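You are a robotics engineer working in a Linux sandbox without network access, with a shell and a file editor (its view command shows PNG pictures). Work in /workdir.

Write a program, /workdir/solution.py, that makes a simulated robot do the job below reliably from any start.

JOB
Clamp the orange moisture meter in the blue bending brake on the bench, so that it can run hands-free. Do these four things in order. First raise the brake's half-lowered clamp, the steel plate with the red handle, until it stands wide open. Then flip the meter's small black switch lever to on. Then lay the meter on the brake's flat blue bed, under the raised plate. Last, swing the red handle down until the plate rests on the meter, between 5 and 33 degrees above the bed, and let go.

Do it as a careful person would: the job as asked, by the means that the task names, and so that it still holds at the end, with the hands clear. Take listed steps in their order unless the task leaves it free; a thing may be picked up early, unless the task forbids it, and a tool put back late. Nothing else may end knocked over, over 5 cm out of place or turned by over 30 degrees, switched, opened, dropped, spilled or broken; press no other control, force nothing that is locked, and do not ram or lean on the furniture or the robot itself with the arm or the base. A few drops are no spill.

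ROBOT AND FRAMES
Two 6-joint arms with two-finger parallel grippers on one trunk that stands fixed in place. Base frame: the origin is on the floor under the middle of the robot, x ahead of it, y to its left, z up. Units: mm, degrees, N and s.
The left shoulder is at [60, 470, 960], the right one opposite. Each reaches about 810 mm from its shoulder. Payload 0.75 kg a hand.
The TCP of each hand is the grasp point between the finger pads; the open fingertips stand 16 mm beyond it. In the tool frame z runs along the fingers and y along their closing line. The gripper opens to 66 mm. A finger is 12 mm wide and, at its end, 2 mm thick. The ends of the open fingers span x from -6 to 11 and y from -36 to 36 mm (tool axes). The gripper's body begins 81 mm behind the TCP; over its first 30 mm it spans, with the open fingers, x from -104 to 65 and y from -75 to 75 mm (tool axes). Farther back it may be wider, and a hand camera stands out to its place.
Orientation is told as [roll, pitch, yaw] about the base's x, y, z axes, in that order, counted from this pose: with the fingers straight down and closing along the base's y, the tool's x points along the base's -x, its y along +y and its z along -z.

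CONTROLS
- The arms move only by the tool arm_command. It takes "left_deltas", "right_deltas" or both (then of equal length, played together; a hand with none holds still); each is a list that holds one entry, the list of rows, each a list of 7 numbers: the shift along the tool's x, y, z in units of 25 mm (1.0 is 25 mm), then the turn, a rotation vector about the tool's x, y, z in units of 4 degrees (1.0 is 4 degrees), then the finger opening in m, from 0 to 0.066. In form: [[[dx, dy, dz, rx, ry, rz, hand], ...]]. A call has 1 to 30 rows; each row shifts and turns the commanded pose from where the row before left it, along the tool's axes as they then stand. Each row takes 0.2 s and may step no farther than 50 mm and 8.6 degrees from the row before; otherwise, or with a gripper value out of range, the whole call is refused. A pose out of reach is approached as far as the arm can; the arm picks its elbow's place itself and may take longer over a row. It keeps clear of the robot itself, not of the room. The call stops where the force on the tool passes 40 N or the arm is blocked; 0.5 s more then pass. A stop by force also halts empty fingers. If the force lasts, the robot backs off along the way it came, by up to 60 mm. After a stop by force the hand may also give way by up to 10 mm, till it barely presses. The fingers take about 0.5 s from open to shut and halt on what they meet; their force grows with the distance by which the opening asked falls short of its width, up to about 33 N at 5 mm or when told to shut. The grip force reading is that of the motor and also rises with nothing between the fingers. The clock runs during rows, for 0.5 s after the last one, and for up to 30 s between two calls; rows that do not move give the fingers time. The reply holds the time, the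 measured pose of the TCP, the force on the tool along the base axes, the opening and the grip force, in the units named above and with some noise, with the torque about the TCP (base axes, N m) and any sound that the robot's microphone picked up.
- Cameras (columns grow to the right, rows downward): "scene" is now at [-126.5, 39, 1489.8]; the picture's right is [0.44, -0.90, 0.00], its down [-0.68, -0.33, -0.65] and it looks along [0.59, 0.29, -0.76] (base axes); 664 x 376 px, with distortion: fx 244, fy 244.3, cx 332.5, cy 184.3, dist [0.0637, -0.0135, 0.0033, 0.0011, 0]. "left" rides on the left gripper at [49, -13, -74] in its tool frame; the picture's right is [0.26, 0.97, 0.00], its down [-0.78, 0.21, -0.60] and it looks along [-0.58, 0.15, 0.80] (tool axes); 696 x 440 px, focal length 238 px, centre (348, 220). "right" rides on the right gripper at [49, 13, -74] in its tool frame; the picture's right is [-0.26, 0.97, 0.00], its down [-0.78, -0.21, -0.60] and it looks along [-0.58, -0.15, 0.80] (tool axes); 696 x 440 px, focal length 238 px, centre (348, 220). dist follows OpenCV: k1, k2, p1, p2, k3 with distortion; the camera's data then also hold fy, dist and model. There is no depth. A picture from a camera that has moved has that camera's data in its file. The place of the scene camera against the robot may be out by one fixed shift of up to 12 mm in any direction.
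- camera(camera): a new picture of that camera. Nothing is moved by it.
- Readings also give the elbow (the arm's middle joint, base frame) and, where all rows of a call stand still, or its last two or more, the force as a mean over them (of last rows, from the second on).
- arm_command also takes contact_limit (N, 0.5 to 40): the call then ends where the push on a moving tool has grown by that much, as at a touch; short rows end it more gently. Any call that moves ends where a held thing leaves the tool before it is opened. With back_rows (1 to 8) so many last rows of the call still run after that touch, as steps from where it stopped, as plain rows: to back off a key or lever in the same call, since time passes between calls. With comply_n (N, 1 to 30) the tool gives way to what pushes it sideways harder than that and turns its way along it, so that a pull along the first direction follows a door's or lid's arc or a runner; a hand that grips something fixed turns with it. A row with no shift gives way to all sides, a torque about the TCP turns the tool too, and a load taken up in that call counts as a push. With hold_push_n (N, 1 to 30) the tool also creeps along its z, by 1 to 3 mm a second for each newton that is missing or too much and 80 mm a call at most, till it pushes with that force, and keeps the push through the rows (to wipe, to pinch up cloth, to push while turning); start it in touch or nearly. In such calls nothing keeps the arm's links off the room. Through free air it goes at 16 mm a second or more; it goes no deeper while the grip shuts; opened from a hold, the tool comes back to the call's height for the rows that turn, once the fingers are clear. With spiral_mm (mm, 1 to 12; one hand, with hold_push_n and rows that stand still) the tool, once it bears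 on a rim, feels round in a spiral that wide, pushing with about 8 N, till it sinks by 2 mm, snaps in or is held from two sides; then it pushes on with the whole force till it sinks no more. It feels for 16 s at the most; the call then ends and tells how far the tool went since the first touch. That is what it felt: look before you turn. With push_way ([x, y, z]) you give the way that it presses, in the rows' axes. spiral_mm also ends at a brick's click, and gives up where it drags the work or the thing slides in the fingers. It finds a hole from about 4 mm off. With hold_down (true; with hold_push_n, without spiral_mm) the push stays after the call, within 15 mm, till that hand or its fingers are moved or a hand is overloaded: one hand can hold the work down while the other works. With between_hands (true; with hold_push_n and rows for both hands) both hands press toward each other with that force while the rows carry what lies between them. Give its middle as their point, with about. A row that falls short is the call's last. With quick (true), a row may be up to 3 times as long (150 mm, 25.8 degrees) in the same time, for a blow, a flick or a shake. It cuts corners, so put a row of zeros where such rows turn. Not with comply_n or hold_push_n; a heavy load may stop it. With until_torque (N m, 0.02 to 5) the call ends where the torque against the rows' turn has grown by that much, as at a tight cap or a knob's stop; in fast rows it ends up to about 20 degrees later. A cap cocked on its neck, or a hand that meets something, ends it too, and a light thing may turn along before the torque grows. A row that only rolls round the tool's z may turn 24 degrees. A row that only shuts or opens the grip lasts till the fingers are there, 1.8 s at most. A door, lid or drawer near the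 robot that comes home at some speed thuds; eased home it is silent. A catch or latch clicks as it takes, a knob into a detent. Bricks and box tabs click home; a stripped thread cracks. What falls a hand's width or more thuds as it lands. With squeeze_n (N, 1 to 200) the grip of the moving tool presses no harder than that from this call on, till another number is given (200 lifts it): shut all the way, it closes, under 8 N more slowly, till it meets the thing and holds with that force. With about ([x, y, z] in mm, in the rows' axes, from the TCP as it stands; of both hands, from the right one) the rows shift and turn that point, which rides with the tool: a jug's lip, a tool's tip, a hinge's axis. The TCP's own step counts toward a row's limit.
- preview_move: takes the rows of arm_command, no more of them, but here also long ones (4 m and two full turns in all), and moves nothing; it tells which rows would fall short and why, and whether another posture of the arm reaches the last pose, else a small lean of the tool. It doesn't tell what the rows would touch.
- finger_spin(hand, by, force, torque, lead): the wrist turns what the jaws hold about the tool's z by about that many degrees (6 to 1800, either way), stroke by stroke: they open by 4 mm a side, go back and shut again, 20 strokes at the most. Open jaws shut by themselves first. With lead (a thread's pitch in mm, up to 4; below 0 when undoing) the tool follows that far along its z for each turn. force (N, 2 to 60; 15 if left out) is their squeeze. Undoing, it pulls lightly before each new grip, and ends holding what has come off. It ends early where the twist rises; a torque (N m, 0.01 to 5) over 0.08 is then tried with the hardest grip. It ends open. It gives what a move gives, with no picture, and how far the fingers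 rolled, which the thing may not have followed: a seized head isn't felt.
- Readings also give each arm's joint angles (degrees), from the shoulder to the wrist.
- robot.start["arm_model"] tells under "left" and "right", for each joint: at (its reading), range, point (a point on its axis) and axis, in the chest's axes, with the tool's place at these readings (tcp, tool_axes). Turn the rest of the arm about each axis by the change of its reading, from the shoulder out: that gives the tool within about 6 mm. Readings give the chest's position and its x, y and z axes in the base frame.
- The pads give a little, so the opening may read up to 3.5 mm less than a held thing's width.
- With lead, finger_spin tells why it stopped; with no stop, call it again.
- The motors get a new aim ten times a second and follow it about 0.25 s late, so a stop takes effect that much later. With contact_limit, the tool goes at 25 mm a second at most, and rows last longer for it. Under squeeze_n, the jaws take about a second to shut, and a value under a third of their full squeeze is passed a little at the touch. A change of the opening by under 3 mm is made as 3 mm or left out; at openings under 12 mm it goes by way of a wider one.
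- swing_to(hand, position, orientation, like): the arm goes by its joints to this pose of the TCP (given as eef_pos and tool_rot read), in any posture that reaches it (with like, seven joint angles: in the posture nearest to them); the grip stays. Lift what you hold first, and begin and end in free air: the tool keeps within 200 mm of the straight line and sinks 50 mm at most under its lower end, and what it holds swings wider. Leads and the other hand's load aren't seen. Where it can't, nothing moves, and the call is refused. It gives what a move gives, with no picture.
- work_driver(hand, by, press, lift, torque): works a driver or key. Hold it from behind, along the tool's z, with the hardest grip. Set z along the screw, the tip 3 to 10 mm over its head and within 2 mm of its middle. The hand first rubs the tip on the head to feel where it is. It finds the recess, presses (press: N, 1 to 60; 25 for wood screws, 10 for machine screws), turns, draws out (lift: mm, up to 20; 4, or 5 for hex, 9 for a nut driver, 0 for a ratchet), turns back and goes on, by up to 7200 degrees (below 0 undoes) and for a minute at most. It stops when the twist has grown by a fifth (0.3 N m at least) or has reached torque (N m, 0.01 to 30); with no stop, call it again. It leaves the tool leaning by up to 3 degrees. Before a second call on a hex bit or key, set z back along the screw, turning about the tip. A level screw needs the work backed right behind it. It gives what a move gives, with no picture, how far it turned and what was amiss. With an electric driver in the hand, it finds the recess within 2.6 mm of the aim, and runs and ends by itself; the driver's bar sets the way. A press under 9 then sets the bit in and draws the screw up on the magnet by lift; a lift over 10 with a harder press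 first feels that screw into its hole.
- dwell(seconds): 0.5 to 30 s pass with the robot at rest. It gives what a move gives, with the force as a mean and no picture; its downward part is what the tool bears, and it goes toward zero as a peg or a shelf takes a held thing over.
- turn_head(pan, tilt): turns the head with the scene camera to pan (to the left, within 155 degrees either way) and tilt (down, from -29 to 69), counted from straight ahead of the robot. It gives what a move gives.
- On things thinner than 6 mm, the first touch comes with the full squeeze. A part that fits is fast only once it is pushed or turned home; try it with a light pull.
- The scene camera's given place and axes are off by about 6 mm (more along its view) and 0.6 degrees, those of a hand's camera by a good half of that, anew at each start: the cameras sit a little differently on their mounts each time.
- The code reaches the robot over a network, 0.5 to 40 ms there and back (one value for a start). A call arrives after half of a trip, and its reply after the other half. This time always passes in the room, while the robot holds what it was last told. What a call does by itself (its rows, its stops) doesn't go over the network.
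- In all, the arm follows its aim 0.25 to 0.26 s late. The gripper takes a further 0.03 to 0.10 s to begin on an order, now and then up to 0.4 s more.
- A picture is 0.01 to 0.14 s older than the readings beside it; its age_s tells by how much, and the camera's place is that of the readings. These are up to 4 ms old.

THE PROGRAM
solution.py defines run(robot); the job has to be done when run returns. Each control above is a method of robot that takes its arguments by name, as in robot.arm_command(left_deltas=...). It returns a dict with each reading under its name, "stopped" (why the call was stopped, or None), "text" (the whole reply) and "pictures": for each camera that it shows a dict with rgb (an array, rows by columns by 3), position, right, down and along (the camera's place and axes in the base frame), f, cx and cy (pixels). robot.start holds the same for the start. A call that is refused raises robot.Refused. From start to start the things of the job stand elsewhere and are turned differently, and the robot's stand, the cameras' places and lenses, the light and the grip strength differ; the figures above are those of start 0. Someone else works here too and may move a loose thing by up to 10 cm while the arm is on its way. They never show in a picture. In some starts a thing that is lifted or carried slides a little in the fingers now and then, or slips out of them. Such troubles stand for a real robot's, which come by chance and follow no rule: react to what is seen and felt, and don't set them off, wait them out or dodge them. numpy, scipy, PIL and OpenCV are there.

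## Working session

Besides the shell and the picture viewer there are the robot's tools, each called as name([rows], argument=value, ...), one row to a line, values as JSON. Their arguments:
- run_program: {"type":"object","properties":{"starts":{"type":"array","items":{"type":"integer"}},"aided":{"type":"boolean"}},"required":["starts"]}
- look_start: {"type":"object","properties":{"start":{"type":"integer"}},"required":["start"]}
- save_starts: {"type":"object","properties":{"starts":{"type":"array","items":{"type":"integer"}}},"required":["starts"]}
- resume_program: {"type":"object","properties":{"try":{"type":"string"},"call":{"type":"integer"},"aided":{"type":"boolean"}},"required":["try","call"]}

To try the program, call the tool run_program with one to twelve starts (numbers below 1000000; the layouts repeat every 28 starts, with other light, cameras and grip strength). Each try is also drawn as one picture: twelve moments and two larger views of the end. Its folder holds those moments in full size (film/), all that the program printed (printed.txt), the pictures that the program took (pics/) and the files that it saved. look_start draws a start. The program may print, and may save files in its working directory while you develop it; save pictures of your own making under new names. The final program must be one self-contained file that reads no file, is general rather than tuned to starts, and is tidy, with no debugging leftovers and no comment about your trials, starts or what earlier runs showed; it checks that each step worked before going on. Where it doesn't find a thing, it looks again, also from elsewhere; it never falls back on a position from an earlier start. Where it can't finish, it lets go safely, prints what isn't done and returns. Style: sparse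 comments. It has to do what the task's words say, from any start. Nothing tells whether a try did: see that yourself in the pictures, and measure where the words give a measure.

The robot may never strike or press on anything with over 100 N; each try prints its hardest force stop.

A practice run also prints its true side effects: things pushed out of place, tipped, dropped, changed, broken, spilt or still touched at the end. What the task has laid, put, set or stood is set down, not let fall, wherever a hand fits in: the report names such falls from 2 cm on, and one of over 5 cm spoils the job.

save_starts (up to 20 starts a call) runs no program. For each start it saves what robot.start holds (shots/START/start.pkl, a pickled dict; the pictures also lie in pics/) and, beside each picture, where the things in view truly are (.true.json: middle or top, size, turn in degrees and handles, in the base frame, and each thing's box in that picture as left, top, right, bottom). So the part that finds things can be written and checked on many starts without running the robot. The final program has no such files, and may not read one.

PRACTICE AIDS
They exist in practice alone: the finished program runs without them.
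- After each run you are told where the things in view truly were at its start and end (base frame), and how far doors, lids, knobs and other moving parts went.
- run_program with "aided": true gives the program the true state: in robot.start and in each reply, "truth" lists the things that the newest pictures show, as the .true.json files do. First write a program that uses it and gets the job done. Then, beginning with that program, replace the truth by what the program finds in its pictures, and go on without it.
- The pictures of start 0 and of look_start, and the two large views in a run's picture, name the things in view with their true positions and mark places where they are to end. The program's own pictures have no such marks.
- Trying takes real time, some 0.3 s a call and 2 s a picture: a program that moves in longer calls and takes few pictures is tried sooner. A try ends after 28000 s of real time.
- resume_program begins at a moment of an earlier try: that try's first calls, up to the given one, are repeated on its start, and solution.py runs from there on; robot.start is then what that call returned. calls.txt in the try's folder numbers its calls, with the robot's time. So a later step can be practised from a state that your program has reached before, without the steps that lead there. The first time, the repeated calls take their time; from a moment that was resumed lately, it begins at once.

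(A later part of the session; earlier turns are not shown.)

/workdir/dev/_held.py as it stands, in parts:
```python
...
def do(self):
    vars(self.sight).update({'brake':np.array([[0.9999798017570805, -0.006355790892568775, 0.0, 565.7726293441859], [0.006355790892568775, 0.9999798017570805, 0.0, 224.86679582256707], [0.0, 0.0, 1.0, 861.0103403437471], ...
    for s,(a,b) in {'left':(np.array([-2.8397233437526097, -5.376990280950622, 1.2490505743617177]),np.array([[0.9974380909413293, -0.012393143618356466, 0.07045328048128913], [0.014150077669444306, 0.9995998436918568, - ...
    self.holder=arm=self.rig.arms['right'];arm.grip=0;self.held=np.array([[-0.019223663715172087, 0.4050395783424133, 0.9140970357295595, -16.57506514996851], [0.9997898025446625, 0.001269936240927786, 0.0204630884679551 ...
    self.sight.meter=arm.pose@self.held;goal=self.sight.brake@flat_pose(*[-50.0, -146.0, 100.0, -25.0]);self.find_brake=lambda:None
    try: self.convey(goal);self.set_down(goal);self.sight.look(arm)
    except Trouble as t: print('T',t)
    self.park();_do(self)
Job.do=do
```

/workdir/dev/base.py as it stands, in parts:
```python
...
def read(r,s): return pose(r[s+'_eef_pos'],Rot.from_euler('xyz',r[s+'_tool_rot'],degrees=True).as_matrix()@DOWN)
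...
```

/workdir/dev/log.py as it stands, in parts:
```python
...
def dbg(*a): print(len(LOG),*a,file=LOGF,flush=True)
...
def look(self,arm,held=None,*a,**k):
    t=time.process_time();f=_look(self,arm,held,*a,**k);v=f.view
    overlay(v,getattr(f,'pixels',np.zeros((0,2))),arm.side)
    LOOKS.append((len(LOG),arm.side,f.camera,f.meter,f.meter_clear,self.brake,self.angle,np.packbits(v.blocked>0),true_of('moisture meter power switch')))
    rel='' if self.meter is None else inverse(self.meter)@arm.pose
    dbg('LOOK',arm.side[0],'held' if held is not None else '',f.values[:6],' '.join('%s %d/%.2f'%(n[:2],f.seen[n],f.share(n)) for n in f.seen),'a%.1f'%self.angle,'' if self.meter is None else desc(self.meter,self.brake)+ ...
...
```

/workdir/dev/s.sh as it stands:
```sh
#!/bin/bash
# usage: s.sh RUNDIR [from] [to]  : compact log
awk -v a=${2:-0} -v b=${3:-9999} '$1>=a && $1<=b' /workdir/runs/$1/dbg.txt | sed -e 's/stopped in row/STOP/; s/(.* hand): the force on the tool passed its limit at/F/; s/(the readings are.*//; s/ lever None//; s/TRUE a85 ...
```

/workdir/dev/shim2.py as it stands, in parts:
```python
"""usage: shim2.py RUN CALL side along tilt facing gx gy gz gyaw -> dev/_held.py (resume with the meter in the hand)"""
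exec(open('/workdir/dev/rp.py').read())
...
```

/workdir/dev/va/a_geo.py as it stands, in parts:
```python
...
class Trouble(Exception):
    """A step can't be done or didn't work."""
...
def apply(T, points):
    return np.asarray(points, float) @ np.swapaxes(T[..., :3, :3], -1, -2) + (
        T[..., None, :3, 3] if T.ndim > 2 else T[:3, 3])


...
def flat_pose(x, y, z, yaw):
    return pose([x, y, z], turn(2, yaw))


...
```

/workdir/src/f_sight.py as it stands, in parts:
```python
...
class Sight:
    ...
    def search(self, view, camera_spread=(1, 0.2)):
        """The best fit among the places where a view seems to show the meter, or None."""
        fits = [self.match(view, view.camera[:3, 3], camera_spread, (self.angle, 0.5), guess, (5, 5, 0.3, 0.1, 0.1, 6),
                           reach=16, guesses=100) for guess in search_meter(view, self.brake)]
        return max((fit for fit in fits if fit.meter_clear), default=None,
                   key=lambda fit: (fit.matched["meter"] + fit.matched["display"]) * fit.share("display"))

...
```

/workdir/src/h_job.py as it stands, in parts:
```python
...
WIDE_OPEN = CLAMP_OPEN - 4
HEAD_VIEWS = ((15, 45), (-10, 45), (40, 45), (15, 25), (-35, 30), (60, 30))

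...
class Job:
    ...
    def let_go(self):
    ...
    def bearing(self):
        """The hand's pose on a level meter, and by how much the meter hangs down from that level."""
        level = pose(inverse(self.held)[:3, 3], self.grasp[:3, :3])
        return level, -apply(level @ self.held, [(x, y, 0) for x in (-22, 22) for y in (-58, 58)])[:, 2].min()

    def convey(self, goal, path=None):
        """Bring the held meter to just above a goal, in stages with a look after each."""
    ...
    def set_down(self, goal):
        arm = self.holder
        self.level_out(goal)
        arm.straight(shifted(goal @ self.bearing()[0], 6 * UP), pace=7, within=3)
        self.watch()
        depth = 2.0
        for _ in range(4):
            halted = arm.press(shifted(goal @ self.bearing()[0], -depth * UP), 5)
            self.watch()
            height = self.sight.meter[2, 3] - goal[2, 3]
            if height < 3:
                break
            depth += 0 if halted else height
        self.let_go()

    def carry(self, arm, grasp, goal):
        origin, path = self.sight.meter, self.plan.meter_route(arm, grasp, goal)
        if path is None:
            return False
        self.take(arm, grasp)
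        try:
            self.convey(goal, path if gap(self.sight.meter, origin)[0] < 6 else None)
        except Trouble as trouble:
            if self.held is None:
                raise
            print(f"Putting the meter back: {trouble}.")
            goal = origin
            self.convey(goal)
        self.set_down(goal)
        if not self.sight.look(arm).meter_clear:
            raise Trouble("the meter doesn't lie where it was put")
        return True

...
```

```bash
cd /workdir && python3 - <<'E'
import glob,re
rows=[]
for d in sorted(glob.glob('runs/0[12]*/dbg.txt')):
    L=open(d).read().split('\n'); last=None; goal=None; stops=0
    for l in L:
        if '== set_down' in l:
            goal=float(re.search(r'\(([-\d.]+),([-\d.]+),([-\d.]+)',l).group(3)); stops=0
        if 'stopped in row' in l: stops+=1
        if 'LOOK' in l and 'held' in l: last=l
        if '== let_go' in l and goal is not None and last:
            m=re.findall(r'\(([-\d.]+),([-\d.]+),([-\d.]+)\|',last)
            if len(m)==2: rows.append((float(m[1][2])-goal,float(m[0][2])-goal,stops,d))
            goal=None
import numpy as np
print(len(rows),np.percentile([r[0] for r in rows],[0,5,50,95,99,100]),np.percentile([r[1] for r in rows],[0,5,50,95,99,100]))
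for r in sorted(rows)[-8:]: print(r)
print('est');
for r in sorted(rows,key=lambda r:r[1])[-8:]: print(r)
print('stops')
for r in sorted(rows,key=lambda r:r[2])[-8:]: print(r)
E
cat src/f_sight.py
```

```text
232 [-5.  0.  0.  2.  3.  5.] [-2.9 -2.   0.8  2.5  2.7 22.2]
(2.0, 1.4, 0, 'runs/011_start42/dbg.txt')
(2.0, 2.0, 0, 'runs/012_start21/dbg.txt')
(2.0, 2.4, 0, 'runs/017_start21/dbg.txt')
(2.0, 2.7, 0, 'runs/026_start126/dbg.txt')
(3.0, -0.7, 0, 'runs/012_start42/dbg.txt')
(3.0, 1.7, 0, 'runs/011_start42/dbg.txt')
(4.0, -1.3, 0, 'runs/026_start121/dbg.txt')
(5.0, 2.1, 0, 'runs/010_start22/dbg.txt')
est
(0.0, 2.6, 0, 'runs/027_start131/dbg.txt')
(0.0, 2.7, 0, 'runs/011_start33/dbg.txt')
(0.0, 2.7, 0, 'runs/012_start42/dbg.txt')
(0.0, 2.7, 0, 'runs/025_start100/dbg.txt')
(2.0, 2.7, 0, 'runs/026_start126/dbg.txt')
(0.0, 2.700000000000003, 2, 'runs/012_start24/dbg.txt')
(0.0, 2.700000000000003, 0, 'runs/021_start119/dbg.txt')
(-5.0, 22.200000000000003, 6, 'runs/027_start128/dbg.txt')
stops
(0.0, 1.2000000000000028, 0, 'runs/029_start128/dbg.txt')
(0.0, 0.4000000000000057, 1, 'runs/021_start114/dbg.txt')
(0.0, 0.20000000000000284, 1, 'runs/027_start137/dbg.txt')
(0.0, 0.20000000000000284, 2, 'runs/011_start39/dbg.txt')
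(0.0, 1.4000000000000057, 2, 'runs/012_start16/dbg.txt')
(0.0, 2.700000000000003, 2, 'runs/012_start24/dbg.txt')
(-1.0, 2.200000000000003, 2, 'runs/028_start141/dbg.txt')
(-5.0, 22.200000000000003, 6, 'runs/027_start128/dbg.txt')


# How far the meter may shift (mm) and turn (degrees) between two looks.
LYING_SPREAD = np.array([4, 4, 0.3, 0.1, 0.1, 3])
HELD_SPREAD = np.array([1.5, 4, 3, 4, 1, 1.5])
# The share of each outline that a fit must find in a picture to go unquestioned.
SOUND = {"bench": 0.66, "brake": 0.52, "meter": 0.52, "display": 0.7}


class Sight:
    """What is known of the brake and the meter. The brake, once found, anchors all cameras."""

    def __init__(self, rig):
        self.rig = rig
        self.brake = self.angle = self.meter = None
        self.lit = False
        self.looked_from = {}
        self.scene_error = np.zeros(6)
        self.mounts = {}

    def places(self, angle, meter):
        places = {"bench": self.brake, "brake": self.brake, "clamp": self.brake @ clamp_frame(angle)}
        return places if meter is None else {**places, "meter": meter, "display": meter}

    def calibrate(self, arm, picture):
        """Find how a hand's camera sits on its mount from the open fingers in its picture."""
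        view = View(picture)
        given = inverse(arm.read_pose) @ view.camera
        fit = Fit(view, {"fingers": [(finger_outline(), "any")]}, {},
                  lambda v: (nudged(given, v), {"fingers": np.eye(4)}), np.zeros(6), [3.5] * 3 + [0.3] * 3, 40, 400)
        if fit.share("fingers") > self.mounts.get(arm.side, (0, None))[0]:
            self.mounts[arm.side] = fit.share("fingers"), nudged(given, fit.values)

    def hand_view(self, arm):
        picture = self.rig.picture(arm.side)
        if self.mounts[arm.side][0] < 0.8 and arm.reading("opening") > OPEN - 1:
            self.calibrate(arm, picture)
        view, mount = View(picture), self.mounts[arm.side][1]
        view.camera = arm.pose @ mount
        for corners in finger_corners(arm.reading("opening")):
            a, b, c, d = view.project(apply(inverse(mount), corners))
            wedge = [d + 900 * unit(d - a) - [0, 200], d, a, b, b + 900 * unit(c - b), [a[0] + 2000 * np.sign(d[0] - a[0]), 900]]
            cv2.fillPoly(view.blocked, [np.int32(wedge)], 1)
        view.blocked = cv2.dilate(view.blocked, np.ones((7, 7)))
        self.block_arms(view, [other for other in self.rig.arms.values() if other is not arm])
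        return view

    def scene_view(self):
        view = View(self.rig.picture("scene"))
        view.camera = nudged(view.camera, self.scene_error)
        self.block_arms(view, self.rig.arms.values())
        return view

    @staticmethod
    def block_arms(view, arms):
        for arm in arms:
            centres, radii = arm.spheres(arm.q, arm.reading("opening"))
            centres = apply(inverse(view.camera), centres)
            for centre, radius in zip(centres, radii):
                if centre[2] > radius + 10 and np.abs(centre[:2]).max() < 1.9 * centre[2]:
                    size = view.focus[0] * radius / centre[2]
                    cv2.circle(view.blocked, tuple(map(int, view.project(centre))), int(size), 1, -1)

    def find_brake(self, view):
        guess, angle, score = search_brake(view)
        fit = Fit(view, {name: OUTLINES[name] for name in ("brake", "clamp")}, {name: SOLIDS[name] for name in ("brake", "clamp")},
                  lambda v: (shifted(view.camera, [0, 0, v[5]]), {"brake": slid(guess, v), "clamp": slid(guess, v) @ clamp_frame(v[4])}),
                  [0, 0, 0, 0, angle, 0], [10, 10, 3, 4, 5, 7], 14)
        if score < 0.5 or min(fit.share("brake"), fit.share("clamp")) < 0.45:
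            return False
        self.brake, self.angle = slid(guess, fit.values), fit.values[4]
        self.scene_error[2] += fit.values[5]
        view.camera = shifted(view.camera, [0, 0, fit.values[5]])
        return True

    def match(self, view, pivot, camera_spread, angle, meter, meter_spread, held=False, reach=30, guesses=200):
        """Fit the camera's error about a pivot, the clamp's angle (a guess and its spread) and the meter's pose at once."""
        centre = apply(inverse(meter), pivot) if held else np.zeros(3)

        def arrange(v):
            error = nudge_about(pivot, v)
            moved = None if meter is None else meter @ nudge_about(centre, v[7:])
            return error @ view.camera, self.places(v[6], error @ moved if held else moved)

        names = self.places(0, meter)
        fit = Fit(view, {name: OUTLINES[name] for name in names}, {name: SOLIDS[name] for name in names if name in SOLIDS},
                  arrange, np.r_[np.zeros(6), angle[0], np.zeros(6)],
                  np.r_[np.repeat(camera_spread, 3), angle[1], meter_spread], reach, guesses)
        fit.camera, places = arrange(fit.values)
        fit.angle, fit.meter = fit.values[6], places.get("meter")
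        astray = any(fit.seen[name] > 40 and fit.share(name) < 0.36 for name in ("bench", "brake"))
        fit.anchored = (fit.clear("brake") or fit.clear("bench")) and not astray
        fit.sound = fit.surprise < 4 and all(fit.seen[name] < 8 or fit.share(name) > SOUND[name] for name in SOUND.keys() & names)
        fit.clamp_clear = fit.clear("brake", share=0.42) and fit.clear("clamp", share=0.45)
        fit.meter_clear = meter is not None and fit.clear("meter", 12, 0.4) and fit.clear("display", 5, 0.5)
        fit.meter_gone = meter is not None and fit.seen["meter"] > 20 and fit.share("meter") < 0.25
        return fit

    def search(self, view, camera_spread=(1, 0.2)):
        """The best fit among the places where a view seems to show the meter, or None."""
        fits = [self.match(view, view.camera[:3, 3], camera_spread, (self.angle, 0.5), guess, (5, 5, 0.3, 0.1, 0.1, 6),
                           reach=16, guesses=100) for guess in search_meter(view, self.brake)]
        return max((fit for fit in fits if fit.meter_clear), default=None,
                   key=lambda fit: (fit.matched["meter"] + fit.matched["display"]) * fit.share("display"))

    def on_bed(self, meter):
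        return meter[..., 2, 3] - self.brake[2, 3] > BED_Z / 2

    def lay_flat(self, meter):
        """A lying meter's pose, put level on the bed or the bench."""
        return flat_pose(*meter[:2, 3], self.brake[2, 3] + BED_Z * self.on_bed(meter), yaw_of(meter))

    def beneath(self, meter):
        """Where a lifted meter would lie if it were lowered straight down."""
        x, y, z = apply(inverse(self.brake), meter[:3, 3])
        over_bed = z > BED_Z / 2 and BRAKE_BODY.distance(np.array([x, y, BED_Z])) < 3
        return flat_pose(*meter[:2, 3], self.brake[2, 3] + BED_Z * over_bed, yaw_of(meter))

    def survey(self):
        """Update the clamp and the meter from the scene camera's picture."""
        view = self.scene_view()

        def match(angle):
            return self.match(view, view.camera[:3, 3], (3, 0.5), (angle, 3), self.meter, (3, 3, 0.3, 0.1, 0.1, 3), reach=12)

        fit = match(self.angle)
        if fit.seen["clamp"] > 40 and not fit.clear("clamp"):
            fit = max([fit, *map(match, range(4, 86, 9))], key=lambda fit: fit.score)
        if fit.clear("brake"):
            view.camera = fit.camera
        if fit.clear("clamp"):
            self.angle = fit.angle
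        fit = self.search(view) or fit
        if fit.meter_clear:
            self.meter = self.lay_flat(fit.meter)
        return fit

    def doubt(self, arm):
        """How far, in mm and degrees, a hand may be from where it is taken to be."""
        travel = np.linalg.norm((arm.q - self.looked_from.get(arm.side, 1e3)) * MM_PER_DEGREE)
        return np.array([min(2 + 0.02 * travel, 10), min(0.7 + 0.005 * travel, 2.5)])

    def correct(self, arm, camera):
        tool = camera @ inverse(self.mounts[arm.side][1])
        arm.shift, arm.twist = tool[:3, 3] - arm.read_pose[:3, 3], tool[:3, :3] @ arm.read_pose[:3, :3].T
        self.looked_from[arm.side] = arm.q

    def look_at_clamp(self, arm, angle_spread):
        """Correct an arm's pose and the clamp's angle from its camera's picture."""
        view, spread, tcp = self.hand_view(arm), self.doubt(arm), arm.pose[:3, 3]
        fits = []
        for jolt in np.random.default_rng(0).normal(size=(6, 6)) * np.repeat(0.7 * spread, 3):
            fits.append(self.match(view, tcp, spread, (self.angle, angle_spread), self.meter, LYING_SPREAD, reach=36, guesses=300))
            fit = max(fits, key=lambda fit: fit.score)
            if fit.clear("brake") and fit.clear("clamp"):
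                break
            view.camera = nudge_about(tcp, jolt) @ fit.camera
        if fit.clamp_clear:
            self.correct(arm, fit.camera)
            self.angle = fit.angle
        return fit

    def look(self, arm, held=None):
        """Correct an arm's pose and the meter's from its camera's picture. held is the meter's pose in the hand."""
        view, spread, tcp, angle = self.hand_view(arm), self.doubt(arm), arm.pose[:3, 3], (self.angle, 0.3)
        meter, freedom = (self.meter, LYING_SPREAD) if held is None else (arm.pose @ held, HELD_SPREAD)
        fit = self.match(view, tcp, spread, angle, meter, freedom, held is not None)
        if not (fit.sound and fit.meter_clear):
            if held is None:
                # The meter may have been moved: go by the surroundings alone, then seek it anew.
                around = self.match(view, tcp, spread + (2, 0.4), angle, None, freedom, reach=36, guesses=400)
                view.camera = around.camera
                other, handicap = self.search(view, spread / 2), around.surprise + 4
            else:
                other, handicap = self.match(view, tcp, spread + (8, 1), angle, meter, 2.2 * freedom, True, 66, 1000), 10
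            if other and (other.meter_clear, other.score - handicap) > (fit.meter_clear, fit.score):
                fit = other
        if fit.anchored or (fit.meter_clear and held is None):
            self.correct(arm, fit.camera)
        if fit.meter_clear:
            meter = arm.pose @ self.mounts[arm.side][1] @ inverse(fit.camera) @ fit.meter
            self.meter = meter if held is not None else self.lay_flat(meter)
            view.camera = fit.camera
            lit = shows_digits(view, fit.meter)
            self.lit = self.lit if lit is None else lit
        return fit
```

```bash
cd /workdir && python3 - <<'E'
p='src/h_job.py'; s=open(p).read()
s=s.replace('''HEAD_VIEWS = (''','''METER_FEET = np.array([(x, y, 0) for x in (-22, 22) for y in (-58, 58)], float)
HEAD_VIEWS = (''')
s=s.replace('''-apply(level @ self.held, [(x, y, 0) for x in (-22, 22) for y in (-58, 58)])[:, 2].min()''','''-apply(level @ self.held, METER_FEET)[:, 2].min()''')
s=s.replace('''            depth += 0 if halted else height
        self.let_go()
''','''            depth += 0 if halted else height
        if apply(self.sight.meter, METER_FEET)[:, 2].min() > goal[2, 3] + 8:
            raise Trouble("the meter doesn't get down")
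        self.let_go()
''')
s=s.replace('''[0] < 6 else None)
        except Trouble as trouble:
            if self.held is None:
                raise
            print(f"Putting the meter back: {trouble}.")
            goal = origin
            self.convey(goal)
        self.set_down(goal)
''','''[0] < 6 else None)
            self.set_down(goal)
        except Trouble as trouble:
            if self.held is None:
                raise
            print(f"Putting the meter back: {trouble}.")
            self.convey(origin)
            self.set_down(origin)
''')
open(p,'w').write(s)
h=open('dev/_held.py').read()
h=h.replace('''    try: self.convey(goal);self.set_down(goal);self.sight.look(arm)
    except Trouble as t: print('T',t)
''','''    origin=self.sight.brake@flat_pose(-226,-143.5,0,1)
    try:
        try: self.convey(goal);self.set_down(goal)
        except Trouble as t:
            print('back',t);self.convey(origin);self.set_down(origin)
        self.sight.look(arm)
    except Trouble as t: print('T',t)
''')
open('dev/_held.py','w').write(h)
E
python3 dev/build.py dev/log.py dev/_shim.py dev/_held.py; tail -12 dev/_held.py | cut -c1-200; cat dev/build.py
```

```text
    for s,(a,b) in {'left':(np.array([-2.8397233437526097, -5.376990280950622, 1.2490505743617177]),np.array([[0.9974380909413293, -0.012393143618356466, 0.07045328048128913], [0.014150077669444306, 0
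    self.holder=arm=self.rig.arms['right'];arm.grip=0;self.held=np.array([[-0.019223663715172087, 0.4050395783424133, 0.9140970357295595, -16.57506514996851], [0.9997898025446625, 0.001269936240927786
    self.sight.meter=arm.pose@self.held;goal=self.sight.brake@flat_pose(*[-50.0, -146.0, 100.0, -25.0]);self.find_brake=lambda:None
    origin=self.sight.brake@flat_pose(-226,-143.5,0,1)
    try:
        try: self.convey(goal);self.set_down(goal)
        except Trouble as t:
            print('back',t);self.convey(origin);self.set_down(origin)
        self.sight.look(arm)
    except Trouble as t: print('T',t)
    self.park();_do(self)
Job.do=do
import sys,glob
src=''.join(open(f).read() for f in sorted(glob.glob('/workdir/src/[a-z]_*.py')))
for f in sys.argv[1:]: src+='\n\n'+open(f).read()
open('/workdir/solution.py','w').write(src)
```

resume_program(try="027_start128", call=130, aided=true)

```text
start 128: the program ran to its end; ended at 470 s after 139 calls; force stops 20, the hardest at 40 N; side effects: none; picture: runs/031_start128/film.png
truly, at the start (base frame, mm): flashing brake clamp middle [570.0, 170.0, 1035.0], turned to 35.0 degrees (shut 0.0, open 85.0); moisture meter power switch middle [383.0, 32.0, 904.0], turned to -0.0 degrees (shut 0.0, open 50.0); moisture meter middle [423.0, 24.0, 874.0], turned -102.0 degrees; flashing brake bed top [570.0, 105.0, 960.0], turned 0.0 degrees; emergency light cord middle [565.0, 413.0, 1117.0]; anchors tilt bin middle [487.0, 267.0, 1321.0], turned to -0.0 degrees (shut 0.0, open 42.0); duct fan wheel middle [577.0, 620.0, 960.0], turned to -0.0 degrees (shut 0.0, open 360.0); barb tees tilt bin middle [612.0, 267.0, 1321.0], turned to -0.0 degrees (shut 0.0, open 42.0)
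truly, at the end (base frame, mm): flashing brake clamp middle [570.0, 157.0, 1014.0], turned to 18.4 degrees (shut 0.0, open 85.0); moisture meter power switch middle [492.0, 88.0, 1004.0], turned to 50.0 degrees (shut 0.0, open 50.0); moisture meter middle [516.0, 103.0, 974.0], turned -59.0 degrees; flashing brake bed top [570.0, 105.0, 960.0], turned 0.0 degrees; anchors tilt bin middle [487.0, 267.0, 1321.0], turned to -0.0 degrees (shut 0.0, open 42.0)
truly, parts that move: flashing brake clamp turns from 0 (shut) to 85 (open) degrees: 35 at the start, 18.4 to 85 on the way, 18.4 at the end; moisture meter power switch turns from 0 (shut) to 50 (open) degrees: -0 at the start, -0 to 50 on the way, 50 at the end; anchors tilt bin turns from 0 (shut) to 42 (open) degrees: -0 at the start, -0 to -0 on the way, -0 at the end; duct fan wheel turns from 0 (shut) to 360 (open) degrees: -0 at the start, -0 to -0 on the way, -0 at the end; barb tees tilt bin turns from 0 (shut) to 42 (open) degrees: -0 at the start, -0 to -0 on the way, -0 at the end; flashing brake apron lever turns from 0 (shut) to 92 (open) degrees: -0 at the start, -0 to -0 on the way, -0 at the end; clamps tilt bin turns from 0 (shut) to 42 (open) degrees: -0 at the start, -0 to -0 on the way, -0 at the end; flashing strip leg turns from 0 (shut) to 110 (open) degrees: 0 at the start, 0 to 0 on the way, 0 at the end
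back the meter doesn't get down
Done: the meter is on, and the plate rests on it at 18 degrees.
```

```bash
cd /workdir && dev/s.sh 031_start128 | grep -vE 'SURVEY' | sed -E 's/\[[-0-9. ]+\] be .* a8[0-9.]+//' | cut -c1-130 | head -130
```

```text
1 r n 21 t 237.2 at [ 493.3 32.5 1070. ] F [-6 -8 -5] o 55.2 STOP 12 F 40 N (the readin stopped in row 12 (right hand)=the force o
2 LOOK r held  (-64.9,-172.2,158.3|-26.3) tcp [ 0.2 -41.6 36.1] t69 ON TRUE (-61.8,-167.8,123.0|-26.0) tilt26 sw25
2 == set_down (-50.0,-146.0,100.0|-25.0)
3 r n 30 t 239.7 at [ 493. 32.2 1069.5] F [-22 -22 -13] o 55.2 STOP 4 F 40 N (the reading stopped in row 4 (right hand)=the force 
4 LOOK r held  (-65.3,-172.4,157.4|-26.2) tcp [ 0.3 -41.6 36. ] t69 ON TRUE (-62.8,-168.8,123.0|-26.0) tilt26 sw25
5 r n 30 t 242.5 at [ 493.9 33.6 1068.9] F [ 9 10 4] o 55.2 STOP 6 F 40 N (the reading stopped in row 6 (right hand)=the force on 
6 LOOK r held  (-64.5,-170.6,157.9|-26.1) tcp [ 0.3 -41.6 36. ] t69 ON TRUE (-61.8,-166.8,124.0|-26.0) tilt25 sw25
7 r n 30 t 244.8 at [ 493.2 33.3 1070.3] F [10 8 4] o 55.2 STOP 3 F 40 N (the reading stopped in row 3 (right hand)=the force on t
8 LOOK r held  (-65.3,-169.7,159.0|-26.1) tcp [ 0.3 -41.7 36. ] t69 ON TRUE (-62.8,-165.8,125.0|-26.0) tilt25 sw25
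9 r n 30 t 247.2 at [ 492.2 33.5 1070.2] F [-12 -13 -7] o 55.2 STOP 3 F 40 N (the reading stopped in row 3 (right hand)=the force 
10 LOOK r held  (-65.9,-170.2,159.0|-26.1) tcp [ 0.3 -41.7 36. ] t69 ON TRUE (-62.8,-166.8,125.0|-26.0) tilt25 sw25
11 r n 30 t 249.4 at [ 492.5 33.8 1066.3] F [12 12 5] o 55.2 STOP 4 F 40 N (the reading stopped in row 4 (right hand)=the force on
12 LOOK r held  (-66.4,-169.6,155.4|-26.0) tcp [ 0.3 -41.7 36. ] t69 ON TRUE (-63.8,-165.8,121.0|-26.0) tilt25 sw25
12 !! set_down Trouble("the meter doesn't get down")
13 r n 30 t 251.8 at [ 490.1 33.2 1070. ] F [-14 -13 -7] o 55.2 STOP 3 F 40 N (the reading stopped in row 3 (right hand)=the force
14 LOOK r held  (-68.0,-169.5,158.6|-25.9) tcp [ 0.3 -41.7 36. ] t69 ON TRUE (-64.8,-165.8,125.0|-26.0) tilt24 sw25
15 r n 30 t 254.2 at [ 488.5 33.8 1066.3] F [-9 -9 -6] o 55.2 STOP 4 F 40 N (the reading stopped in row 4 (right hand)=the force o
16 LOOK r held  (-70.2,-168.4,155.6|-25.4) tcp [ 0.4 -41.7 35.9] t69 ON TRUE (-67.7,-164.9,123.0|-25.0) tilt24 sw25
17 r n 30 t 261.9 at [ 482.1 23.8 1058.8] F [19 19 -1] o 55.2 
18 r n 25 t 267.4 at [ 427.4 15.3 1054.8] F [15 16 -4] o 55.2 
19 LOOK r held  (-123.0,-171.5,157.8|-20.4) tcp [ 0.2 -41.6 36.1] t70 ON TRUE (-125.2,-172.1,155.0|-20.0) tilt1 sw25
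20 r n 11 t 271.4 at [ 366. 13. 1057.1] F [12 14 -5] o 55.2 
21 LOOK r held  (-193.6,-170.0,158.4|-13.2) tcp [ 0.3 -42. 36.4] t70 ON TRUE (-194.5,-171.3,157.0|-13.0) tilt1 sw25
22 r n 10 t 275.1 at [ 356.7 22.2 1004. ] F [1 3 4] o 55.2 
23 LOOK r held  (-205.5,-160.2,105.7|-7.5) tcp [ 0.4 -42.2 36.6] t70 ON TRUE (-205.8,-161.5,105.0|-7.0) tilt1 sw25
24 r n 11 t 278.1 at [345.1 33.8 935.9] F [-11 -11 2] o 55.2 
25 LOOK r held  (-221.8,-148.8,37.7|-0.9) tcp [ 0.3 -42.2 36.2] t70 ON TRUE (-221.1,-148.5,36.0|-1.0) tilt1 sw25
26 r n 5 t 280.6 at [341.6 39.9 915.4] F [-10 -12 3] o 55.2 
27 LOOK r held  (-226.3,-143.0,14.4|0.9) tcp [ 0.4 -41.9 36.2] t70 ON TRUE (-225.9,-142.5,14.0|1.0) tilt2 sw25
27 == set_down (-226.0,-143.5,0.0|1.0)
28 r n 5 t 283.0 at [342.5 38.6 905. ] F [0 2 3] o 55.2 
29 LOOK r held  (-226.5,-145.2,7.6|1.1) tcp [ 0.5 -41.6 35.9] t71 ON TRUE (-224.8,-143.5,8.0|2.0) tilt1 sw25
30 r n 3 t 284.9 at [343.7 39. 896.2] F [-10 -14 3] o 55.2 
31 LOOK r held  (-223.7,-142.7,-0.5|0.3) tcp [ 0.5 -41. 36.5] t69 ON TRUE (-221.9,-141.5,0.0|1.0) tilt1 sw25
31 == let_go
32 r n 1 t 286.6 at [345.3 40. 897.9] F [-2 -4 1] o 55.2 
33 r n 5 t 288.9 at [345.2 40. 897.7] F [-1 -1 0] o 66.0 
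34 r n 9 t 291.2 at [345.9 16.7 926.9] F [11 14 -8] o 66.0 
35 r n 8 t 293.4 at [345.7 -28.5 924. ] F [11 12 -8] o 66.0 
36 LOOK r  (-220.9,-140.1,0.0|0.5) tcp [ 0. -111.3 64.8] t69 ON TRUE (-220.0,-141.5,0.0|0.0) tilt0 sw25
37 r n 25 t 299.2 at [ 190.5 -419.3 1151.7] F [5 2 2] o 66.0 
38 == find_meter
39 == carry left g-36 t10 c+1 (-170.0,-225.0,0.0|-75.0)
39 == take left g-36 t10 c+1
40 l n 30 t 312.1 at [297.3 51.4 996. ] F [-12 19 -5] o 66.0 
41 l n 4 t 313.4 at [349.1 33.8 953.5] F [-5 7 0] o 66.0 
42 LOOK l  (-221.0,-141.6,0.0|0.7) tcp [ 6.6 -42.3 95.6] t10 ON TRUE (-220.0,-141.5,0.0|0.0) tilt0 sw25
43 l n 5 t 315.1 at [346.9 37.9 928.8] F [ 16 -25 3] o 66.0 
44 l n 4 t 316.5 at [346.4 40.9 908. ] F [ 12 -22 2] o 66.0 
45 LOOK l  (-220.0,-140.3,0.0|0.1) tcp [ 0.4 -41.3 48.3] t10 ON TRUE (-220.0,-141.5,0.0|0.0) tilt0 sw25
46 l n 7 t 318.6 at [347.2 49.6 879.7] F [ 7 -13 14] o 66.0 
47 l n 5 t 320.3 at [345.6 49.2 879.6] F [ 2 -7 11] o 55.6 
48 LOOK l held  (-222.1,-141.0,-0.8|-0.1) tcp [ -0.4 -34.2 17.3] t10 ON TRUE (-221.0,-140.5,0.0|0.0) tilt0 sw25
49 l n 18 t 324.6 at [341.5 1.7 888.6] F [-14 28 -6] o 55.4 
50 LOOK l held  (-214.7,-189.3,10.3|-17.0) tcp [ -0.3 -34.1 17.2] t10 ON TRUE (-213.9,-188.2,10.0|-17.0) tilt1 sw25
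51 l n 20 t 329.3 at [323.3 -17.8 890.4] F [ 15 -32 -1] o 55.4 
52 LOOK l held  (-221.2,-214.4,12.3|-38.8) tcp [ -0.2 -34.1 17.1] t10 ON TRUE (-220.1,-213.1,11.0|-39.0) tilt1 sw25
53 l n 10 t 332.0 at [342.2 -12.2 894.1] F [ 14 -29 -1] o 55.4 
54 LOOK l held  (-195.7,-218.5,15.5|-61.8) tcp [ -0.2 -34. 16.7] t11 ON TRUE (-193.7,-218.1,13.0|-62.0) tilt1 sw25
55 l n 5 t 333.8 at [363.3 -10.7 894.3] F [ 15 -29 -1] o 55.4 
56 LOOK l held  (-171.1,-225.6,15.3|-75.6) tcp [ -0.2 -34. 16.9] t10 ON TRUE (-169.3,-225.6,12.0|-76.0) tilt2 sw25
56 == set_down (-170.0,-225.0,0.0|-75.0)
57 l n 3 t 335.3 at [363.1 -8.7 883.4] F [-8 15 -1] o 55.4 
58 LOOK l held  (-171.0,-223.9,5.2|-75.6) tcp [ -0.2 -34.1 17. ] t10 ON TRUE (-169.3,-224.6,2.0|-76.0) tilt2 sw25
59 l n 2 t 336.4 at [364.7 -11.5 879.6] F [-1 3 4] o 55.4 
60 LOOK l held  (-169.6,-226.6,2.1|-75.2) tcp [ -0.2 -34. 17. ] t10 ON TRUE (-168.3,-226.6,0.0|-76.0) tilt1 sw25
60 == let_go
61 l n 1 t 337.3 at [365.3 -12.2 880.7] F [-13 25 -5] o 55.4 
62 l n 5 t 339.0 at [365.5 -12.4 880.9] F [-8 14 -1] o 66.0 
63 l n 4 t 340.3 at [362.1 -11.4 909.9] F [-1 4 -9] o 66.0 
64 l n 6 t 342.1 at [351.9 -17.6 958. ] F [-3 10 -9] o 66.0 
65 LOOK l  (-168.1,-228.3,0.0|-75.5) tcp [ 2. -48.5 96.8] t10 ON TRUE (-168.3,-226.7,0.0|-75.0) tilt0 sw25
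65 == carry left g-10 t50 c+1 (-60.0,-138.0,100.0|-60.0)
65 == take left g-10 t50 c+1
66 l n 14 t 345.9 at [333.6 -23. 928.1] F [1 0 4] o 66.0 
67 LOOK l  (-167.7,-227.5,0.0|-75.3) tcp [ -1.5 -62.1 68. ] t51 ON TRUE (-168.3,-226.7,0.0|-75.0) tilt0 sw25
68 l n 3 t 347.2 at [355.1 -14.4 917. ] F [-1 0 4] o 66.0 
69 l n 3 t 348.3 at [370.2 -12.2 905.5] F [ 0 -7 6] o 66.0 
70 LOOK l  (-167.8,-227.7,0.0|-75.4) tcp [ 0.7 -30.3 44.2] t50 ON TRUE (-168.3,-226.7,0.0|-75.0) tilt0 sw25
71 l n 6 t 350.3 at [389.9 -4.9 879.6] F [ 1 -7 6] o 66.0 
72 l n 5 t 352.0 at [390.3 -4.7 878.2] F [-2 2 6] o 55.4 
73 LOOK l held  (-168.9,-226.3,0.3|-75.5) tcp [-0.3 -8.6 17.1] t50 ON TRUE (-168.3,-225.7,0.0|-75.0) tilt0 sw25
74 l n 10 t 354.7 at [412.6 -35.2 891.4] F [ 8 -24 0] o 55.4 
75 LOOK l held  (-143.7,-258.9,-1.0|-91.2) tcp [-0.5 -7.2 28.3] t50 ON TRUE (-143.5,-257.9,0.0|-91.0) tilt0 sw25
76 l n 13 t 358.4 at [427.8 -34.9 952.7] F [-10 26 -4] o 55.4 
77 LOOK l held  (-135.5,-259.3,63.2|-86.7) tcp [-0.4 -7.1 28.3] t50 ON TRUE (-135.5,-258.3,60.0|-87.0) tilt2 sw25
78 l n 20 t 363.1 at [ 446.4 -36.1 1016.1] F [-10 23 -7] o 55.4 
79 LOOK l held  (-117.3,-260.2,124.8|-81.2) tcp [-0.4 -7.2 28.3] t50 ON TRUE (-117.4,-261.0,122.0|-81.0) tilt1 sw25
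80 l n 13 t 364.5 at [ 449.5 -33.3 1013.2] F [-11 28 -8] o 55.4 STOP 3 F 40 N (the readings stopped in row 3 (left hand)=the force
81 LOOK l held  (-110.6,-256.3,123.9|-80.5) tcp [-0.4 -7.1 28.3] t50 ON TRUE (-110.4,-257.0,123.0|-81.0) tilt0 sw25
82 l n 19 t 367.6 at [ 453.9 -20.2 1024.2] F [-3 8 -3] o 55.4 STOP 12 F 40 N (the reading stopped in row 12 (left hand)=the force 
83 LOOK l held  (-107.0,-243.6,134.7|-77.0) tcp [-0.4 -7.1 28.2] t49 ON TRUE (-107.3,-244.5,133.0|-77.0) tilt1 sw25
84 l n 20 t 370.4 at [ 456.2 -14.7 1031.1] F [-14 32 -10] o 55.4 STOP 11 F 40 N (the reading stopped in row 11 (left hand)=the for
85 LOOK l held  (-105.6,-241.5,143.4|-75.1) tcp [-0.4 -7.1 28.2] t50 ON TRUE (-105.3,-238.7,140.0|-75.0) tilt1 sw25
86 l n 24 t 373.9 at [ 460.7 -6.3 1032. ] F [-10 22 -8] o 55.4 STOP 14 F 40 N (the reading stopped in row 14 (left hand)=the force
87 LOOK l held  (-98.1,-228.8,142.1|-71.8) tcp [-0.4 -7.1 28.2] t50 ON TRUE (-99.2,-227.0,138.0|-72.0) tilt2 sw25
88 l n 23 t 376.9 at [ 464.9 1.9 1039.6] F [-13 30 -10] o 55.4 STOP 12 F 40 N (the reading stopped in row 12 (left hand)=the force
89 LOOK l held  (-95.7,-220.5,150.4|-69.8) tcp [-0.4 -7.1 28.2] t50 ON TRUE (-97.1,-218.2,147.0|-70.0) tilt2 sw25
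90 l n 30 t 381.6 at [ 468.6 15.5 1041.3] F [-4 10 -3] o 55.4 STOP 19 F 40 N (the reading stopped in row 19 (left hand)=the force 
91 LOOK l held  (-92.5,-205.7,151.4|-67.1) tcp [-0.4 -7.1 28.2] t50 ON TRUE (-93.0,-205.5,149.0|-67.0) tilt2 sw25
92 l n 30 t 385.6 at [ 467.6 24.2 1039.8] F [-4 10 -4] o 55.4 STOP 17 F 40 N (the reading stopped in row 17 (left hand)=the force 
93 LOOK l held  (-92.5,-198.2,150.8|-65.3) tcp [-0.4 -7.1 28.2] t50 ON TRUE (-93.9,-197.7,149.0|-65.0) tilt1 sw25
94 l n 25 t 389.2 at [ 471.3 33.6 1046.5] F [-11 22 -7] o 55.4 STOP 14 F 40 N (the reading stopped in row 14 (left hand)=the force
95 LOOK l held  (-89.8,-188.2,157.0|-63.5) tcp [-0.4 -7.1 28.2] t49 ON TRUE (-90.8,-188.8,156.0|-64.0) tilt1 sw25
96 l n 28 t 392.6 at [ 471. 39.3 1044.9] F [-10 19 -7] o 55.4 STOP 13 F 40 N (the reading stopped in row 13 (left hand)=the force 
97 LOOK l held  (-89.5,-181.4,149.0|-62.8) tcp [-0.3 -6.5 35.2] t47 ON TRUE (-89.8,-182.0,147.0|-63.0) tilt2 sw25
98 l n 21 t 394.7 at [ 472. 45.8 1049.3] F [-12 23 -9] o 55.4 STOP 7 F 40 N (the readings stopped in row 7 (left hand)=the force o
99 LOOK l held  (-88.0,-175.1,153.2|-62.1) tcp [-0.3 -6.5 35.2] t47 ON TRUE (-88.7,-176.1,151.0|-62.0) tilt2 sw25
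100 l n 20 t 397.2 at [ 474.5 49.4 1052.3] F [-7 16 -5] o 55.4 STOP 8 F 40 N (the readings stopped in row 8 (left hand)=the force 
101 LOOK l held  (-85.8,-171.6,156.0|-61.2) tcp [-0.3 -6.5 35.2] t47 ON TRUE (-86.7,-172.2,154.0|-61.0) tilt2 sw25
102 l n 22 t 400.2 at [ 475.9 57.5 1053.3] F [-5 11 -4] o 55.4 STOP 10 F 40 N (the reading stopped in row 10 (left hand)=the force
103 LOOK l held  (-83.7,-163.7,158.1|-60.4) tcp [-0.2 -6.5 35.2] t47 ON TRUE (-84.6,-164.2,156.0|-60.0) tilt2 sw25
104 l n 16 t 404.2 at [ 497.7 83.9 1029.8] F [ 16 -27 2] o 55.4 
105 LOOK l held  (-62.0,-137.0,133.6|-59.3) tcp [-0. -6.6 35. ] t48 ON TRUE (-62.6,-136.3,132.0|-59.0) tilt2 sw25
105 == set_down (-60.0,-138.0,100.0|-60.0)
106 l n 6 t 406.2 at [ 500.9 86.2 1007.3] F [ 2 -6 6] o 55.4 
107 l n 3 t 407.3 at [500.6 83.9 998.2] F [-10 18 -4] o 55.4 
108 l n 2 t 408.2 at [500.2 83.1 998.9] F [-15 24 -7] o 55.4 
109 LOOK l held  (-60.2,-136.9,104.7|-59.5) tcp [-0.1 -6.6 34.9] t48 ON TRUE (-59.6,-136.3,102.0|-59.0) tilt2 sw25
110 l n 3 t 409.6 at [500.8 84.4 995.5] F [ 8 -16 10] o 55.4 
111 LOOK l held  (-59.6,-135.9,100.5|-59.5) tcp [-0.1 -7. 34.5] t50 ON TRUE (-59.6,-135.3,100.0|-59.0) tilt1 sw25
111 == let_go
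112 l n 1 t 410.6 at [501. 85. 996.] F [ 14 -25 9] o 55.4 
113 l n 5 t 412.3 at [500.8 85.4 995.2] F [ 4 -8 1] o 66.0 
114 l n 6 t 414.0 at [ 483.3 77.8 1027.2] F [-2 5 -9] o 66.0 
115 l n 7 t 415.9 at [ 448.5 56.5 1041.3] F [-14 29 -8] o 66.0 
116 LOOK l  (-59.3,-135.7,100.0|-59.2) tcp [ -2. -66.4 80.4] t50 ON TRUE (-59.6,-135.3,100.0|-59.0) tilt0 sw25
116 == lower_clamp
116 == swing 17.5
117 l n 30 t 423.0 at [ 147. 252. 1223.3] F [ 5 -10 10] o 66.0 
```

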